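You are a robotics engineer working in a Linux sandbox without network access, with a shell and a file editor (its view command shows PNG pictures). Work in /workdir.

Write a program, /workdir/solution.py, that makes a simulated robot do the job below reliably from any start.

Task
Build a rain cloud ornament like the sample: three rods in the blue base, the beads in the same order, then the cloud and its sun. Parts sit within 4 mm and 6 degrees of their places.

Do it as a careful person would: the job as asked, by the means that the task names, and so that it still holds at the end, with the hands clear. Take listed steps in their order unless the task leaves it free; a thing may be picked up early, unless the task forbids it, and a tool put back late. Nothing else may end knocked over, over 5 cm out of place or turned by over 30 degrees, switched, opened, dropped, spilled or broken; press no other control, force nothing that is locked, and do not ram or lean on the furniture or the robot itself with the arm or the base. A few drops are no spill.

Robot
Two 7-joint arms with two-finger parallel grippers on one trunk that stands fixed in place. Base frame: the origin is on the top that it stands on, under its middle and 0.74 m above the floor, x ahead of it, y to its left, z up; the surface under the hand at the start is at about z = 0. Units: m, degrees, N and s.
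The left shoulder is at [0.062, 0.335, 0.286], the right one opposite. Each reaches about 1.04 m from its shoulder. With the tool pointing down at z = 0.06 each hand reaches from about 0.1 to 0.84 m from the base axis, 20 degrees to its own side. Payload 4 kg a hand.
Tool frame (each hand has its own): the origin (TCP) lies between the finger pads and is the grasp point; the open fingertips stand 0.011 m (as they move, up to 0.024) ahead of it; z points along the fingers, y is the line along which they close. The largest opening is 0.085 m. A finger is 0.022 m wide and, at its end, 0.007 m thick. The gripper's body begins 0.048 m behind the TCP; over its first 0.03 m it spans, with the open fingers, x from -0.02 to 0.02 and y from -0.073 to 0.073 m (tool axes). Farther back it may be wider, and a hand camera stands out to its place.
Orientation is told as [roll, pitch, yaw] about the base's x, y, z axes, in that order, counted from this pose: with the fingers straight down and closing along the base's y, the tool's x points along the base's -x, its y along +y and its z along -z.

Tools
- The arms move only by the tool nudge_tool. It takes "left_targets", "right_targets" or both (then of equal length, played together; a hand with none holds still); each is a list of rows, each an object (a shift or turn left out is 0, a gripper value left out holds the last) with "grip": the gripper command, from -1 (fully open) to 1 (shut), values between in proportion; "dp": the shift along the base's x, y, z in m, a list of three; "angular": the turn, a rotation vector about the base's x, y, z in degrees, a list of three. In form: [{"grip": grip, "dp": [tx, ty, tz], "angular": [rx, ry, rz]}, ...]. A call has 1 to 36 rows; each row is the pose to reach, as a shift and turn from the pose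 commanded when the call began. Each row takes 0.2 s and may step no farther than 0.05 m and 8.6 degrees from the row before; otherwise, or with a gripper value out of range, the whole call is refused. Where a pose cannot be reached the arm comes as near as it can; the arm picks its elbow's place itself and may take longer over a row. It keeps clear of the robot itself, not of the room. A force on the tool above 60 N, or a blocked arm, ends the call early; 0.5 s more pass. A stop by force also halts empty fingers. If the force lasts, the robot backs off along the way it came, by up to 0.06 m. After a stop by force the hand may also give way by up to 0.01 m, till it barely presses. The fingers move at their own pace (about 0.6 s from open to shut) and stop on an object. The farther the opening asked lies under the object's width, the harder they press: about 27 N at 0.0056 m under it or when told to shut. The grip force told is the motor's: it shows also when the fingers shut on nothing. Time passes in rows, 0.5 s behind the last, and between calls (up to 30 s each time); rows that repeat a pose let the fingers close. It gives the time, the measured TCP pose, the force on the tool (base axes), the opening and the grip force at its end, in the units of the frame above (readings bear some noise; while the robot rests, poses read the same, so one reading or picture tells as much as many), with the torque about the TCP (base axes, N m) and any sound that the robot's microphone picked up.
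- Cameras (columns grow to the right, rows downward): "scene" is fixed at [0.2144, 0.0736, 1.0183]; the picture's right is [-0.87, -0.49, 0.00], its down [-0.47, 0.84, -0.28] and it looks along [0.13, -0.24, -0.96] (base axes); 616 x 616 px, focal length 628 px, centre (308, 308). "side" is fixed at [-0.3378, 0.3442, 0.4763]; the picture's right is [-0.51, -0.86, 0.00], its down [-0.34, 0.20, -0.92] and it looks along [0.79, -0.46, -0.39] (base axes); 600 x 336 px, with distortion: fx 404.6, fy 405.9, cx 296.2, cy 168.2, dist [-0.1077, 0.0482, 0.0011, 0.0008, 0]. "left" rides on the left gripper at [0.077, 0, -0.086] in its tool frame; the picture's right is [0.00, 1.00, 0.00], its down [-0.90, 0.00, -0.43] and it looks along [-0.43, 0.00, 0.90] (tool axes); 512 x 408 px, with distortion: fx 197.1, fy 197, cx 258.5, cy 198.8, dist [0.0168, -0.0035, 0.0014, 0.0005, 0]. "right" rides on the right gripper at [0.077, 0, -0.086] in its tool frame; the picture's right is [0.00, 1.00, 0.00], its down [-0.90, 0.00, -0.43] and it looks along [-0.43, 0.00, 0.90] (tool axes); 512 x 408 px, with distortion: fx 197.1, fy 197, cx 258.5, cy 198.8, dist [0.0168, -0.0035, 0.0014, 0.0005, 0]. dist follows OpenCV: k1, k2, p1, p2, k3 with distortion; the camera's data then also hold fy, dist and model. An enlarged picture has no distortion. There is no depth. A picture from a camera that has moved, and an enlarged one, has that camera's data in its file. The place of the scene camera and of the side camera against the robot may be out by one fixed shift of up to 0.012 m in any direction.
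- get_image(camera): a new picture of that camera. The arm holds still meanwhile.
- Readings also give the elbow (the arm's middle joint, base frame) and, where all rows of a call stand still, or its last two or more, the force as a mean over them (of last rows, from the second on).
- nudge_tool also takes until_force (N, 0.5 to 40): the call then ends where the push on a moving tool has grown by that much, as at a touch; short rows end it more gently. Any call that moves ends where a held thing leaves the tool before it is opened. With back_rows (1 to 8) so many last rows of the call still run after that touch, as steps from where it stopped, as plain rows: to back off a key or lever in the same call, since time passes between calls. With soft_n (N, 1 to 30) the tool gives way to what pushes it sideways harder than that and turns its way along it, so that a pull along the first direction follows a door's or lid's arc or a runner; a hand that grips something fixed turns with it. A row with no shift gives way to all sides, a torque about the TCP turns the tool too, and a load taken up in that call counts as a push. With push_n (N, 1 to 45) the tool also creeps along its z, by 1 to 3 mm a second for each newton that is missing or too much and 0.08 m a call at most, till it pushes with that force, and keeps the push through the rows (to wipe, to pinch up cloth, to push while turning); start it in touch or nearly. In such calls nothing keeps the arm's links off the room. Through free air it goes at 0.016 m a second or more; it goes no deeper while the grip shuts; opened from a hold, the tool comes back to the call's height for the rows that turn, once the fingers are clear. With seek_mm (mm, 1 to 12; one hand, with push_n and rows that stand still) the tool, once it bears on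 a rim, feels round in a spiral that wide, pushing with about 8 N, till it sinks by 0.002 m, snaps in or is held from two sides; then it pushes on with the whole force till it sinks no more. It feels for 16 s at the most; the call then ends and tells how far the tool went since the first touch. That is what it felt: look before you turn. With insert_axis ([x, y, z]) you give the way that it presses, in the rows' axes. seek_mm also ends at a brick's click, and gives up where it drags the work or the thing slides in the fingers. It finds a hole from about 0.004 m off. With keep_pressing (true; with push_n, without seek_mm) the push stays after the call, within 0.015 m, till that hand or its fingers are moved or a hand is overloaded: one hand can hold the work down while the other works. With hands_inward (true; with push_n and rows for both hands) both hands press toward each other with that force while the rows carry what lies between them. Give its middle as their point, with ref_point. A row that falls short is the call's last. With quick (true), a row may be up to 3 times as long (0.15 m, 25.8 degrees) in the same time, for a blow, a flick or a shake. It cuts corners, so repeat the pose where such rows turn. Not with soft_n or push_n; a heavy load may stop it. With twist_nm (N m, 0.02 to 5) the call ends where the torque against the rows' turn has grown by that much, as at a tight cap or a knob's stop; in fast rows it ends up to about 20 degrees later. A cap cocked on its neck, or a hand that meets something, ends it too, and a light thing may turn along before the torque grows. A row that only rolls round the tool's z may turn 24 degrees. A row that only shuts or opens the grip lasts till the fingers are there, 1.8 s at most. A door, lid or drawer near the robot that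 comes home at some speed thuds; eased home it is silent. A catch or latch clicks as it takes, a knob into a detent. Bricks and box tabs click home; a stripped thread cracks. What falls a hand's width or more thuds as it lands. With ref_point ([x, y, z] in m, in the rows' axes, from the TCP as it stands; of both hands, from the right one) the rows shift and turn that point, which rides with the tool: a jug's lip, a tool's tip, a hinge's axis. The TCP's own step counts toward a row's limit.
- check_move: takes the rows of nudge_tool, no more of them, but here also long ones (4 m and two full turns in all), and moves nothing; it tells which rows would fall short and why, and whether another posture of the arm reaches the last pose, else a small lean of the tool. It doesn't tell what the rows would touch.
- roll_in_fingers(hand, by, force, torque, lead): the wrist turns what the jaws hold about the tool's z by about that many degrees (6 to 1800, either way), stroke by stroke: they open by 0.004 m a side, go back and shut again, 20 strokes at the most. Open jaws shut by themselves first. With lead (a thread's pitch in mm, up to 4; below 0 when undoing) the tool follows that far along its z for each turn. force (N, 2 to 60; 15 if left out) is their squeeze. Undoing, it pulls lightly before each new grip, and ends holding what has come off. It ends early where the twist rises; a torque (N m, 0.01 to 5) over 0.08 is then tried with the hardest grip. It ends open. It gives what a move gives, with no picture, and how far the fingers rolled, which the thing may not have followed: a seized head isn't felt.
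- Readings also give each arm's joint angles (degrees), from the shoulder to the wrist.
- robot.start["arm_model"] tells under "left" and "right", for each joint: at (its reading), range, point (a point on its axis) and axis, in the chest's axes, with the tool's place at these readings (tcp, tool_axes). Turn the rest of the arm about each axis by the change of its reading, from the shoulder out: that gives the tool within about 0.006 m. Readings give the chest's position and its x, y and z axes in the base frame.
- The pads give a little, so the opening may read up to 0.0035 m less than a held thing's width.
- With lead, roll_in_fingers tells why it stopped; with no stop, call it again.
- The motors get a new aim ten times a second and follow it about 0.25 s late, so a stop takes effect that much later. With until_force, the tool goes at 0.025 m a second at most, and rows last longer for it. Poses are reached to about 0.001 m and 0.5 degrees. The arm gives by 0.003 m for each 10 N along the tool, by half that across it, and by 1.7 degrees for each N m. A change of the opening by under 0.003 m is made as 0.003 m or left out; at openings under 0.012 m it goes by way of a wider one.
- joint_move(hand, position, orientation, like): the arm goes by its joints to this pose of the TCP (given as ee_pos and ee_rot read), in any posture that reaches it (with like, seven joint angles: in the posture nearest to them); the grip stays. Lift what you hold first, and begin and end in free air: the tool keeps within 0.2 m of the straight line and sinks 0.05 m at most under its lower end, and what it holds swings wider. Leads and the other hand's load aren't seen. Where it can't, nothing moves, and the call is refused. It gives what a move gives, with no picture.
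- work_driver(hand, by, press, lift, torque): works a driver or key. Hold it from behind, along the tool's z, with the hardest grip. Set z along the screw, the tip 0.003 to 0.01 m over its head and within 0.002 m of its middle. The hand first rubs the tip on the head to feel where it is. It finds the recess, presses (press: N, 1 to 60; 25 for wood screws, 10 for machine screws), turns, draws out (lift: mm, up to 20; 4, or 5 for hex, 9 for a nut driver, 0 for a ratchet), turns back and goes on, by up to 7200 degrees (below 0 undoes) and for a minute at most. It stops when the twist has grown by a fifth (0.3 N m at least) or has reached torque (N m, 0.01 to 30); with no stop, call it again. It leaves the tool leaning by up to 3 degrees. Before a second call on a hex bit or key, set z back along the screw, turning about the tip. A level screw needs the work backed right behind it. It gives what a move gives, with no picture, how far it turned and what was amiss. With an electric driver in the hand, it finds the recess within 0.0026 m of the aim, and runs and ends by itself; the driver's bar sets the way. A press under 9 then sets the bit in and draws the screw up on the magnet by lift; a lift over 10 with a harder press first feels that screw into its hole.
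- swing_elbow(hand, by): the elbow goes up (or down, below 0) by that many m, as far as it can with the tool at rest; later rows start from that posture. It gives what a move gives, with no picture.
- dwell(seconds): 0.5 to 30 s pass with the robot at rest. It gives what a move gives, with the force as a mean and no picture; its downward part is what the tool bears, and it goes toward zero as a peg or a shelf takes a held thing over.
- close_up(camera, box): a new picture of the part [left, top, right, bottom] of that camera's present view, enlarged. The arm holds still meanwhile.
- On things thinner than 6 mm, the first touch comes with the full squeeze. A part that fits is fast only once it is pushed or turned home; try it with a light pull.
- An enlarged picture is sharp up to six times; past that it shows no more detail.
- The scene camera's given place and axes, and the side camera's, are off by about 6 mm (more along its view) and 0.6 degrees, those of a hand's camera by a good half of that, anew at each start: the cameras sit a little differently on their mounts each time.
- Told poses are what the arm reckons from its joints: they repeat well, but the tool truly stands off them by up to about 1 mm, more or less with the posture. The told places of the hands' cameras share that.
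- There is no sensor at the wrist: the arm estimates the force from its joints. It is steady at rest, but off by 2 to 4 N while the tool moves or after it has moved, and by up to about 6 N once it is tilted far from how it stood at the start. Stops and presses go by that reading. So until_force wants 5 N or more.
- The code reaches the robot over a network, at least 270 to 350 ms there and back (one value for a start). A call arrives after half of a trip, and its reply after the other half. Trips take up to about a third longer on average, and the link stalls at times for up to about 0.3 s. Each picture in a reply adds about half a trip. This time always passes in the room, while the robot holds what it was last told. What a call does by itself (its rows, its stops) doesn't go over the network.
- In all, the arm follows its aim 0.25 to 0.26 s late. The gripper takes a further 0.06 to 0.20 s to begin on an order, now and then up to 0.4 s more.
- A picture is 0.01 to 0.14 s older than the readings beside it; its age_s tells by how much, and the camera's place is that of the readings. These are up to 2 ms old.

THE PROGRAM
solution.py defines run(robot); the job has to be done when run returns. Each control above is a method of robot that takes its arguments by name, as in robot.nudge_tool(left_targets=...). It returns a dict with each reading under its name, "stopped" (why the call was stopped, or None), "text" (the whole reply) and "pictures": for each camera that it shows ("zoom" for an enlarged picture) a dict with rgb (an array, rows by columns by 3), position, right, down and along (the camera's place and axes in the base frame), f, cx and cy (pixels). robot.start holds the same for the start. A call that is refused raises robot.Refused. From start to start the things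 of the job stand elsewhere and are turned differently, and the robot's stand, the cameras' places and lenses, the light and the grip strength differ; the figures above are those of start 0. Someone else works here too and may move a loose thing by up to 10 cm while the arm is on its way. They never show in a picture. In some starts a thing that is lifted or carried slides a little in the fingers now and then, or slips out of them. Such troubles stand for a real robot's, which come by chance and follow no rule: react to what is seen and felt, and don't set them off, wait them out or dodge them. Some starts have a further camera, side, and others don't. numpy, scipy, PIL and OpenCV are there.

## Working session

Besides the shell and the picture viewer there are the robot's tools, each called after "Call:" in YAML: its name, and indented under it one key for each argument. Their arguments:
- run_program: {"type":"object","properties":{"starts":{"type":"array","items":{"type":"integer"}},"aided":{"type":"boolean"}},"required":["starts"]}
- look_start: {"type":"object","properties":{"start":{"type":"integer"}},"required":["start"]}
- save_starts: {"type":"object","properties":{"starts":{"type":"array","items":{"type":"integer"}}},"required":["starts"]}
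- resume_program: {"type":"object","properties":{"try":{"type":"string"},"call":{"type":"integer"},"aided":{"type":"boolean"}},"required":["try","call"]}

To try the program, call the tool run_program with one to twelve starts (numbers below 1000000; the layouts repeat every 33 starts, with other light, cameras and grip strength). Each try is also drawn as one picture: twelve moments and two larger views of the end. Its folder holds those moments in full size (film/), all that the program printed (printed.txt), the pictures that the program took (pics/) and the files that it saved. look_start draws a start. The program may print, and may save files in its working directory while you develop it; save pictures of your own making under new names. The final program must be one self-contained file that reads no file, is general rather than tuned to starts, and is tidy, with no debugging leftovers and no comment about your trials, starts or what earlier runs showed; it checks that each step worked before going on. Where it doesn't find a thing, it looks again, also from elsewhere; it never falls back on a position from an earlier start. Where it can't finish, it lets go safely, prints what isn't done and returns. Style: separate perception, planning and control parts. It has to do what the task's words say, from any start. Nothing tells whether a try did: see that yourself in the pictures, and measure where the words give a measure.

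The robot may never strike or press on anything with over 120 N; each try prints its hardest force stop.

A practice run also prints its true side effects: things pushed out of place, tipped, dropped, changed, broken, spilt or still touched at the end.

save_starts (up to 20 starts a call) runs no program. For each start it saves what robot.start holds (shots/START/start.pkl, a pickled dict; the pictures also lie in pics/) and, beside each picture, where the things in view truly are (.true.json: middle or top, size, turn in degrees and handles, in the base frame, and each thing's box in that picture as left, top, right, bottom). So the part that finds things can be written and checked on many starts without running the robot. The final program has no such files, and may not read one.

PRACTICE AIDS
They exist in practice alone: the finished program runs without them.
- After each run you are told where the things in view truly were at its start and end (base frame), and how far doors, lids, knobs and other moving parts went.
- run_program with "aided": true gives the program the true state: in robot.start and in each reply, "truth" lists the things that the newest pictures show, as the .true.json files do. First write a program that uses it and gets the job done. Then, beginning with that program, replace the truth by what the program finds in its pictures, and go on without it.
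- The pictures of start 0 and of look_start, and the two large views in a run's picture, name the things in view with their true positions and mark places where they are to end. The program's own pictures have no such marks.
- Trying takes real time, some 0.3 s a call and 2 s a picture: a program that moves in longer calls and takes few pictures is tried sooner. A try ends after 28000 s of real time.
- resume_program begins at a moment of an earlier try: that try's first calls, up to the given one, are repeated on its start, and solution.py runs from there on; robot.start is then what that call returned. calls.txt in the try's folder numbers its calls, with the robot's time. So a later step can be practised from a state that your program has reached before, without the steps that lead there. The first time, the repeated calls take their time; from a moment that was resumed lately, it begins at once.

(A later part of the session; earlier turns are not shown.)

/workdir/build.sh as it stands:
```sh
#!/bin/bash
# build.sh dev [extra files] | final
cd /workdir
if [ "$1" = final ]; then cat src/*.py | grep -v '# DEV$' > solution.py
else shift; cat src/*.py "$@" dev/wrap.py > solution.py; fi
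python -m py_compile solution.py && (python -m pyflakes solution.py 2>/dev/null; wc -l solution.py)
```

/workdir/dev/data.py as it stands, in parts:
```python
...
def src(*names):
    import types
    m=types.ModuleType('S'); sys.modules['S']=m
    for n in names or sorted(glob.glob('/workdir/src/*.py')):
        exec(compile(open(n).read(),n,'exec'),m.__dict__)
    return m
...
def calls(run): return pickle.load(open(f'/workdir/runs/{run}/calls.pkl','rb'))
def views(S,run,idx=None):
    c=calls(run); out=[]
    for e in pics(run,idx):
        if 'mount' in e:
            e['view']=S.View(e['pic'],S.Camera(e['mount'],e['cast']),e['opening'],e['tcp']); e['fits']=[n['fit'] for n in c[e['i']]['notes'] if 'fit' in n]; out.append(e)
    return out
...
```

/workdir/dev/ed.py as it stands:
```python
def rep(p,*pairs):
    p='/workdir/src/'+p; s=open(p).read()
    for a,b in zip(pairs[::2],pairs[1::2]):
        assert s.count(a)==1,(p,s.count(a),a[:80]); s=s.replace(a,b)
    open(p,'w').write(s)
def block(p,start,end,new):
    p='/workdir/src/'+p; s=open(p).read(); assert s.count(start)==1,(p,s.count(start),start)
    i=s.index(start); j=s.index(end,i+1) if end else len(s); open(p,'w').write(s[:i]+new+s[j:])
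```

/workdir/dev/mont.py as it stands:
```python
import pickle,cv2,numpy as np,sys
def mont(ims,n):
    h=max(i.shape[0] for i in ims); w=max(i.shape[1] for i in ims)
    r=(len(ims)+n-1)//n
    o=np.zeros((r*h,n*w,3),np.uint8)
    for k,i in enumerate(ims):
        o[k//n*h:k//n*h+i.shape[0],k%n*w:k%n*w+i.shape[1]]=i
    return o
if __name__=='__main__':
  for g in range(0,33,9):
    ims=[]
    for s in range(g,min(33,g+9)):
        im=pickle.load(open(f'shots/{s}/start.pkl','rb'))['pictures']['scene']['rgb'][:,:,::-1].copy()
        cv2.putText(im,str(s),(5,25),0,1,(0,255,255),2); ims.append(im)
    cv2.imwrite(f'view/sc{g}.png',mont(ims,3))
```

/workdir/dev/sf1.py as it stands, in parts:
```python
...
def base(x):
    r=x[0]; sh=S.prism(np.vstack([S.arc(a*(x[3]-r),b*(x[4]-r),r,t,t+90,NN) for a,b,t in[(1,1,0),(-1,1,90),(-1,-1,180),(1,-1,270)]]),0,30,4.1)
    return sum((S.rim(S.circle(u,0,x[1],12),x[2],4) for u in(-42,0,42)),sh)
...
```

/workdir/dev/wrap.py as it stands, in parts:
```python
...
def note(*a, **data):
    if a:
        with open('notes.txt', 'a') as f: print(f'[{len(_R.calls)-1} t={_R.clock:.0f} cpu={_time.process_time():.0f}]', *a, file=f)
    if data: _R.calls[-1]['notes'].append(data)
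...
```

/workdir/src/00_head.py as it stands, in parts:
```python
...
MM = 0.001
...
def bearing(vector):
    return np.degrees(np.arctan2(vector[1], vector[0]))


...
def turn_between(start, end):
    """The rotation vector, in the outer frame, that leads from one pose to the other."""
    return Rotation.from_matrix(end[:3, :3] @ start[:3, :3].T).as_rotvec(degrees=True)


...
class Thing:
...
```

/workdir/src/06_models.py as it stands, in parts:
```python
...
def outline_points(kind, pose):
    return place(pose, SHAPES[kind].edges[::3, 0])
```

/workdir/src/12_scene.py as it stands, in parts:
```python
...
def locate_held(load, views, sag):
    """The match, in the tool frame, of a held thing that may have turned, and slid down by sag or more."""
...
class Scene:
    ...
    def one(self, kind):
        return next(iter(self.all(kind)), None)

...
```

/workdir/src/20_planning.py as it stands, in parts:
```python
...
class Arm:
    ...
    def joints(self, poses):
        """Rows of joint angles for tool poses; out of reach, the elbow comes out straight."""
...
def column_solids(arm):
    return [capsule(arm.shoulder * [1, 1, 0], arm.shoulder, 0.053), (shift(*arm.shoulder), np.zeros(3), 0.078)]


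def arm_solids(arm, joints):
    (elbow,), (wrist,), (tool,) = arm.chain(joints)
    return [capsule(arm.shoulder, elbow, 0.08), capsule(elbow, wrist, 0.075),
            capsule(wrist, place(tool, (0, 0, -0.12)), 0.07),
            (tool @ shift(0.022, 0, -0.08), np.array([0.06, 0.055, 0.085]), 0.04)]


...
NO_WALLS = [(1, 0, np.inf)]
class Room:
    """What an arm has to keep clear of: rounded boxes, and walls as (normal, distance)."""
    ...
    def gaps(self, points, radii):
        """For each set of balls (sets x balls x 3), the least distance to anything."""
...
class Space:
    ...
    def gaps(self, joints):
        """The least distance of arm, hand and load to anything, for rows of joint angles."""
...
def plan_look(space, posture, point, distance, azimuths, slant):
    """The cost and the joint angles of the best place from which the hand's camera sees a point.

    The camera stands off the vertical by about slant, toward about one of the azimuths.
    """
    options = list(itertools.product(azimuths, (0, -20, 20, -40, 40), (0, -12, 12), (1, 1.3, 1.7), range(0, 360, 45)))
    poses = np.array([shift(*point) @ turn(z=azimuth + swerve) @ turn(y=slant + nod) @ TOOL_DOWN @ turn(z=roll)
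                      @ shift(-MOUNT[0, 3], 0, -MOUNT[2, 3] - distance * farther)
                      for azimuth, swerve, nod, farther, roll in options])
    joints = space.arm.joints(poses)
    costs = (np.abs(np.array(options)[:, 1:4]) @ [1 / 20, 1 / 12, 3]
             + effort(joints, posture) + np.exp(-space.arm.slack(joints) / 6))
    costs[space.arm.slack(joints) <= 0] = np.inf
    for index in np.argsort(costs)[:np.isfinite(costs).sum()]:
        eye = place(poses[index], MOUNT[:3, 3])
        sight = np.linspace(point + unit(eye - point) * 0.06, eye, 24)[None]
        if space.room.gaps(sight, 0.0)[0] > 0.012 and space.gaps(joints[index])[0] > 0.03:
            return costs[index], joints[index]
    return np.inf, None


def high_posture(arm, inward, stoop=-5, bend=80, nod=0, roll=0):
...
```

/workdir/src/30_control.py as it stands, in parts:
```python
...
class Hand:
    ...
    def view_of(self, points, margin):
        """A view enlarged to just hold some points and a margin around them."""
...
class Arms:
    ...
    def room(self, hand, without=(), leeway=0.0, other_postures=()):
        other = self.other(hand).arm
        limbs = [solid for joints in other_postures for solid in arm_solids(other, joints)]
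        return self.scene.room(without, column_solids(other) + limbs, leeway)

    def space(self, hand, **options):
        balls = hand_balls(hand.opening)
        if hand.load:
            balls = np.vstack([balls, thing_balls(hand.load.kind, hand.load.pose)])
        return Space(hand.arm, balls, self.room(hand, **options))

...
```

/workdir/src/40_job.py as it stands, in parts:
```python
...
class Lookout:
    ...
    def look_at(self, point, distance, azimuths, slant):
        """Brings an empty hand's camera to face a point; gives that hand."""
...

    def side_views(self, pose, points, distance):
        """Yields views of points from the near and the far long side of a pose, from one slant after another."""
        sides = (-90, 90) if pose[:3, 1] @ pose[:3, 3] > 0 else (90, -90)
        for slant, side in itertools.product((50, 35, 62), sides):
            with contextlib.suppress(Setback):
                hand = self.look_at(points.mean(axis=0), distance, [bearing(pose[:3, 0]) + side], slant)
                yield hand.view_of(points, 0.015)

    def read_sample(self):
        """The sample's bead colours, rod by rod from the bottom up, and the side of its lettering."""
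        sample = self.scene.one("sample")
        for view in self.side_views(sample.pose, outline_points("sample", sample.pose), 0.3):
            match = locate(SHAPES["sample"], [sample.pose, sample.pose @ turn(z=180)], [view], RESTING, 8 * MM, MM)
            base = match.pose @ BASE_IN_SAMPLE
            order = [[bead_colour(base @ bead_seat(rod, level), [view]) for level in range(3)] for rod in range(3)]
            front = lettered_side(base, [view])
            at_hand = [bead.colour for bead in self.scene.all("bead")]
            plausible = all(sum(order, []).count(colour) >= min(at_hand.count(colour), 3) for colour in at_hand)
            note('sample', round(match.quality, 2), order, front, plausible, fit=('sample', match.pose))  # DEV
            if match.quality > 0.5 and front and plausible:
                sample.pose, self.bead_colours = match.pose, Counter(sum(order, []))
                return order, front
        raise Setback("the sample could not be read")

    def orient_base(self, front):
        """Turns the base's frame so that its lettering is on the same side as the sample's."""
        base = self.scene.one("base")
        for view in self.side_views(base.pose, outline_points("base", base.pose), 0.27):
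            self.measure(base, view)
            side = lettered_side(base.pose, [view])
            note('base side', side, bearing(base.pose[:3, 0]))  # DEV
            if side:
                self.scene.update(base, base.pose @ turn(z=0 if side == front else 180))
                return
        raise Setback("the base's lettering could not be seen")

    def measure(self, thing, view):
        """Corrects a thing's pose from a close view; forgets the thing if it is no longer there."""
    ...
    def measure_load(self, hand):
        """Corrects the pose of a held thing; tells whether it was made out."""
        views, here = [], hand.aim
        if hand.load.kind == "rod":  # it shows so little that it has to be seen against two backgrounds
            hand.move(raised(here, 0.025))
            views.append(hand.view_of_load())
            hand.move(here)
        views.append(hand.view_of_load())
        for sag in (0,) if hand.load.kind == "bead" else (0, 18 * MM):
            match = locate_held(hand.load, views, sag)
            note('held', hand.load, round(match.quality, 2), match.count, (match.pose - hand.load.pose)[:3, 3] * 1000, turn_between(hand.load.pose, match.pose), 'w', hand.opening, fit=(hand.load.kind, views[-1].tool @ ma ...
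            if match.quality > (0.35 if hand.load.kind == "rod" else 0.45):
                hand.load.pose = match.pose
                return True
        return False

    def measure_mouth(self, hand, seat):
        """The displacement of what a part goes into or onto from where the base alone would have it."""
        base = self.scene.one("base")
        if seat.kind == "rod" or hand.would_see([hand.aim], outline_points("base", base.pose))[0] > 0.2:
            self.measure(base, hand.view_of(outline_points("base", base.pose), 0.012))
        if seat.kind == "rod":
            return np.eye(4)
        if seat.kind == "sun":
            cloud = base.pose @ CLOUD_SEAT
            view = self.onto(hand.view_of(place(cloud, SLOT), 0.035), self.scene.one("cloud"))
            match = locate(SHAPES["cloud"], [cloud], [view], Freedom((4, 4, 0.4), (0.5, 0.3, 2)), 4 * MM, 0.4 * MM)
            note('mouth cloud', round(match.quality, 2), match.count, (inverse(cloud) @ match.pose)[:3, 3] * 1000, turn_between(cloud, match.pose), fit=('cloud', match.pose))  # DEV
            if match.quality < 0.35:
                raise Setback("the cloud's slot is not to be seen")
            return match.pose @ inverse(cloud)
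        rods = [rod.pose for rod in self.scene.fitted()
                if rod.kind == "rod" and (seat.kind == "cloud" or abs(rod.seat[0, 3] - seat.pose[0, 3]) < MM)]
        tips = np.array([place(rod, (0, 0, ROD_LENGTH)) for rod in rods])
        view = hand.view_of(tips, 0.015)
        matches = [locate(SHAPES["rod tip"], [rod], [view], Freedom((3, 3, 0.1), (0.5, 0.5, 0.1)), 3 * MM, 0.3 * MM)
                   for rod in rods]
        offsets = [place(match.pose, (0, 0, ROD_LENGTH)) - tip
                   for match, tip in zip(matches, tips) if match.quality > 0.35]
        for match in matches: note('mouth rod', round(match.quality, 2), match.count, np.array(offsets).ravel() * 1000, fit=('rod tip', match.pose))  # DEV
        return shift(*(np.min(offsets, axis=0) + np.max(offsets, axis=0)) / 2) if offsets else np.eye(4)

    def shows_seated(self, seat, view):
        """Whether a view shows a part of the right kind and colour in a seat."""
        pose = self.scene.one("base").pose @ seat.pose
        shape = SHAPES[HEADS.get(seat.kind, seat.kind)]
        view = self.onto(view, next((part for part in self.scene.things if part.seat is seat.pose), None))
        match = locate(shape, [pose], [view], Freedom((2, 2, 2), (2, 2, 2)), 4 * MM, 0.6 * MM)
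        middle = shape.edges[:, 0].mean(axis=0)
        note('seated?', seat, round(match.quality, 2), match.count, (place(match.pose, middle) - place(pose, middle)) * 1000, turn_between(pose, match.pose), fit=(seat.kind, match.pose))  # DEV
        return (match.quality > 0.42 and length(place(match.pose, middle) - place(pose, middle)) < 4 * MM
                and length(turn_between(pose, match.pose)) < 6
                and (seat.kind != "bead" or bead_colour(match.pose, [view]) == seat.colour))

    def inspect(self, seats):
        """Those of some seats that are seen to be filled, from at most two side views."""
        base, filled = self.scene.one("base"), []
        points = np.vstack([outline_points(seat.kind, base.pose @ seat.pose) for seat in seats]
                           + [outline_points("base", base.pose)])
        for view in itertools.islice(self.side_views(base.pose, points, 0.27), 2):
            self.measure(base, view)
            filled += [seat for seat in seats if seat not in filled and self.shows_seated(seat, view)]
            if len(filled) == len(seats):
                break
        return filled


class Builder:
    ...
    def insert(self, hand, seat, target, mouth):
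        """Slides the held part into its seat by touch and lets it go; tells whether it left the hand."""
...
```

View /workdir/view/a.png

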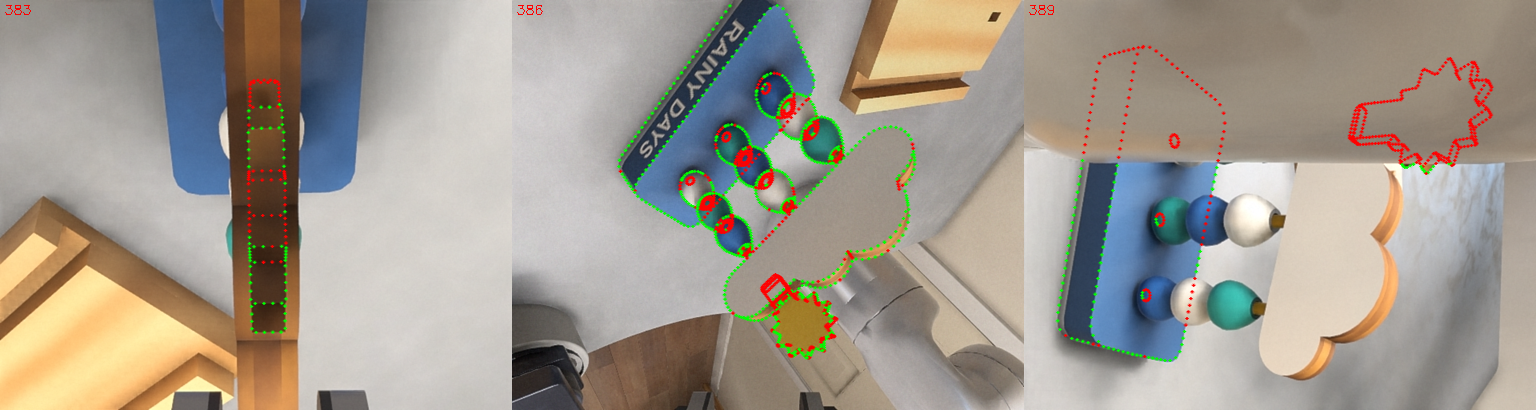

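```bash
cd /workdir && cat > /tmp/h1.py <<'E'
import sys,re,glob; sys.path.insert(0,'/workdir/dev')
from data import *
S=src()
for d in sorted(glob.glob('runs/02[34]*')+glob.glob('runs/018*')):
    run=d[5:]; c=calls(run); row=[]
    for i,x in enumerate(c):
        ns=[n for n in x['notes'] if 'prior' in n]
        if ns and ns[0]['fit'][0]=='rod':
            vs=[e['view'] for e in views(S,run,[i-2,i])]
            load=S.Thing('rod',ns[0]['prior']); ms=[S.locate_held(load,vs,s) for s in (0,.018)]
            row.append(f"{i}: "+'/'.join(f"{m.quality:.2f}@{(m.pose-load.pose)[2,3]*1000:.0f}" for m in ms))
    print(run[9:],' '.join(row))
E
python /tmp/h1.py
```

```text
11 66: 0.69@0/0.43@25 88: 0.62@-0/0.40@30 111: 0.77@2/0.42@30
12 68: 0.71@-1/0.43@19 90: 0.68@-1/0.42@21 112: 0.69@-0/0.43@25
24 68: 0.63@-1/0.43@29 91: 0.61@-0/0.42@34 113: 0.62@1/0.45@29
25 67: 0.61@0/0.40@14 89: 0.61@-0/0.37@15 112: 0.67@-0/0.39@29
26 70: 0.60@-0/0.43@24 93: 0.65@0/0.43@24 115: 0.62@1/0.44@25
27 63: 0.66@1/0.46@26 86: 0.67@0/0.45@26 109: 0.60@0/0.43@26
29 63: 0.77@0/0.44@29 84: 0.56@-0/0.39@26 108: 0.64@-1/0.41@32
31 64: 0.58@0/0.41@30 87: 0.76@0/0.43@29 110: 0.74@0/0.41@30
5 65: 0.67@0/0.41@23 87: 0.18@-2/0.42@31 95: 0.15@3/0.29@31 143: 0.62@-0/0.08@9 165: 0.61@1/0.42@30
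54 60: 0.60@1/0.43@31 82: 0.72@0/0.43@25 103: 0.76@0/0.44@20
100 62: 0.60@1/0.43@29 86: 0.69@-0/0.43@29 109: 0.67@1/0.40@28
101 76: 0.57@0/0.43@30 98: 0.60@1/0.43@33 123: 0.62@-0/0.42@30
102 66: 0.64@-0/0.43@27 90: 0.60@0/0.44@29 113: 0.74@0/0.43@29
103 61: 0.75@-0/0.42@30 84: 0.72@0/0.43@30 107: 0.61@1/0.44@30
104 66: 0.53@1/0.42@26 89: 0.75@0/0.42@33 112: 0.63@0/0.45@33
105 66: 0.69@-0/0.45@33 90: 0.37@14/0.66@25 99: 0.67@10/0.51@12 159: 0.66@-0/0.16@8
106 67: 0.58@1/0.38@22 89: 0.51@-0/0.38@22 113: 0.70@1/0.45@24
107 61: 0.64@-0/0.47@14 85: 0.70@-0/0.46@15 108: 0.65@1/0.40@26
108 70: 0.65@-0/0.43@30 93: 0.61@-1/0.39@29 117: 0.66@1/0.44@26
109 72: 0.54@1/0.38@31 96: 0.59@1/0.38@20 123: 0.58@0/0.40@30
110 62: 0.64@0/0.41@25 85: 0.60@0/0.42@24 109: 0.68@0/0.45@34
111 71: 0.69@-0/0.43@25 94: 0.56@1/0.41@33 117: 0.65@-0/0.40@24
112 68: 0.49@2/0.38@26 73: 0.58@-0/0.44@29 97: 0.37@2/0.34@24 102: 0.56@0/0.32@26 125: 0.63@1/0.45@26 130: 0.63@0/0.42@31
113 69: 0.68@1/0.43@25 93: 0.64@1/0.43@24 118: 0.57@0/0.42@25
114 74: 0.63@-0/0.45@29 97: 0.60@-0/0.45@29 120: 0.57@-0/0.43@30
115 69: 0.60@-0/0.40@33 96: 0.62@1/0.44@27 120: 0.78@0/0.44@20
116 66: 0.63@1/0.40@28 89: 0.62@0/0.40@32 112: 0.60@0/0.36@15
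117 63: 0.39@13/0.63@28 72: 0.46@-4/0.44@23 82: 0.49@-2/0.42@24 105: 0.61@0/0.43@33 127: 0.57@0/0.42@34
118 66: 0.61@1/0.40@20 90: 0.65@-1/0.47@26 113: 0.65@-0/0.43@29
119 68: 0.68@1/0.43@28 91: 0.74@1/0.43@30 114: 0.75@0/0.42@29
120 61: 0.65@1/0.43@30 84: 0.71@0/0.44@25 106: 0.75@0/0.43@25
121 71: 0.63@-0/0.43@21 93: 0.48@0/0.37@14 117: 0.60@1/0.41@33
```

```bash
cd /workdir && python - <<'E'
import sys; sys.path.insert(0,'dev')
from ed import *
block('40_job.py','        for sag in (0,) if hand.load.kind == "bead"','    def measure_mouth','''        match = locate_held(hand.load, views, 0.0)
        if match.quality < 0.6 and hand.load.kind != "bead":
            lower = locate_held(hand.load, views, 18 * MM)
            match = lower if lower.quality > match.quality + 0.1 else match
        note('held', hand.load, round(match.quality, 2), match.count, (match.pose - hand.load.pose)[:3, 3] * 1000, turn_between(hand.load.pose, match.pose), 'w', hand.opening, fit=(hand.load.kind, views[-1].tool @ match.pose), prior=hand.load.pose)  # DEV
        seen = match.quality > (0.35 if hand.load.kind == "rod" else 0.45)
        if seen:
            hand.load.pose = match.pose
        return seen

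''')
block('40_job.py','    def side_views(self','    def read_sample','''    def side_views(self, pose, points, distance):
        """Yields hands with their views of points, from the near and the far long side of a pose by turns."""
        sides = (-90, 90) if pose[:3, 1] @ pose[:3, 3] > 0 else (90, -90)
        for slant, side in itertools.product((50, 35, 62), sides):
            with contextlib.suppress(Setback):
                hand = self.look_at(points.mean(axis=0), distance, [bearing(pose[:3, 0]) + side], slant)
                yield hand, hand.view_of(points, 0.015)

''')
rep('40_job.py','for view in self.side_views(sample.pose','for _, view in self.side_views(sample.pose',
'for view in self.side_views(base.pose','for _, view in self.side_views(base.pose',
'''        for view in itertools.islice(self.side_views(base.pose, points, 0.27), 2):
            self.measure(base, view)
            filled += [seat for seat in seats if seat not in filled and self.shows_seated(seat, view)]
''','''        for hand, view in itertools.islice(self.side_views(base.pose, points, 0.27), 2):
            self.measure(base, view)
            filled += [seat for seat in seats
                       if seat not in filled and (self.shows_seated(seat, view) or self.sees_seated(seat, hand))]
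''','''    def inspect(self, seats):
''','''    def sees_seated(self, seat, hand):
        """The same for a new view, enlarged to just that seat."""
        pose = self.scene.one("base").pose @ seat.pose
        return self.shows_seated(seat, hand.view_of(outline_points(seat.kind, pose), 0.015))

    def inspect(self, seats):
''','''                pose = self.scene.one("base").pose @ seat.pose
                if self.lookout.shows_seated(seat, hand.view_of(outline_points(seat.kind, pose), 0.015)):
''','''                if self.lookout.sees_seated(seat, hand):
''')
rep('20_planning.py','''        if space.room.gaps(sight, 0.0)[0] > 0.012 and space.gaps(joints[index])[0] > 0.03:
            return costs[index], joints[index]
''','''        if space.room.gaps(sight, 0.0)[0] > 0.012 and space.gaps(joints[index])[0] > 0.03:
            own = Room(column_solids(space.arm) + arm_solids(space.arm, joints[index])[:1], NO_WALLS)
            if own.gaps(sight, 0.0)[0] > 0.012:
                return costs[index], joints[index]
''')
E
./build.sh dev; sed -n 1,60p dev/mock.py | head -50
```

```text
2237 solution.py
import sys,os,time; sys.path.insert(0,'/workdir/dev')
from data import *
import lay
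from scipy.spatial.transform import Rotation
S=src(); LOG=[]; S.note=lambda *a,**k:LOG.append(' '.join(map(str,a)))
class Mock:
    class Refused(Exception): pass
    def __init__(s,start):
        s.start=dict(start); s.start.setdefault('stopped',None); s.st={k:v for k,v in s.start.items() if k!='pictures'}; s.width=0; s.deg=0
    def joint_move(s,hand,position,orientation,like):
        s.deg+=np.abs(np.subtract(like,s.st[hand+'_joint angles'])).max()
        s.st.update({hand+'_ee_pos':position,hand+'_ee_rot':orientation,hand+'_joint angles':like}); return dict(s.st)
    def nudge_tool(s,**a):
        for h in s.hands:
            r=a.get(h.name+'_targets')
            if r:
                p=S.shift(*(h.aim[:3,3]+r[-1]['dp']))@S.turn(*r[-1]['angular'])@S.shift(*-h.aim[:3,3])@h.aim
                s.st[h.name+'_ee_pos']=p[:3,3]; s.st[h.name+'_ee_rot']=Rotation.from_matrix((p@S.TOOL_DOWN)[:3,:3]).as_euler('xyz',degrees=True)
                j=h.arm.joints(p)[0]; j[6]+=360*round((h.joints[4]+h.joints[6]-j[4]-j[6])/360); s.st[h.name+'_joint angles']=j
                if 'grip' in r[0]: s.st[h.name+'_grip_width']=(1-r[0]['grip'])/2*.085 if r[0]['grip']<1 else s.width
        return dict(s.st)
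    def get_image(s,camera): return {'pictures':{camera:dict(rgb=np.zeros((408,512,3)),f=197,cx=256,cy=204)}}
def logged(run):
    c=calls(run); ns=[n for x in c for n in x['notes'] if 'things' in n]; n=next((n for n in ns if len(n['things'])==18),ns[-1])
    first=[m for m in ns if not any(t[3] is not None for t in m['things'])][-1]
    return c[0]['reply'],[S.Thing(*t) for t in n['things']],first['open']
def builder(start,things,open_points):
    r=Mock(start); b=S.Builder(r); r.hands=b.hands; L=b.lookout
    b.scene.things=list(things); b.scene.open_points=open_points
    for h in b.hands: h.view_of=lambda *a:None; b.arms.draw_in(h)
    L.first_survey=lambda:None; L.search=lambda *a:None
    L.read_sample=lambda:([['blue','white','teal'],['teal','blue','white'],['white','teal','blue']],-1)
    L.orient_base=L.measure=L.check_around=L.measure_load=lambda *a:None
    L.measure_mouth=lambda *a:np.eye(4); L.shows_seated=lambda *a:True; L.inspect=lambda s:s
    take=b.take
    def t(hand,plan,goals):
        choose=b.choose
        def ch(*a,**k):
            c=choose(*a,**k)
            if c: r.width=c[1].hold.width-0.001
            return c
        b.choose=ch
        try: return take(hand,plan,goals)
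        finally: b.choose=choose
    b.take=t
    def ins(hand,seat,target,mouth): hand.move(target@S.inverse(hand.load.pose)); b.let_go(hand,max(seat.entry+.014-(target-b.scene.one('base').pose@seat.pose)[2,3],.055)); return True
    b.insert=ins
    return b
def plot(scene,name='a',extra=()):
    im=np.full((700,900,3),255,np.uint8); P=lambda p:np.int32(np.c_[450-np.array(p)[:,1]*600,520-np.array(p)[:,0]*600])
```

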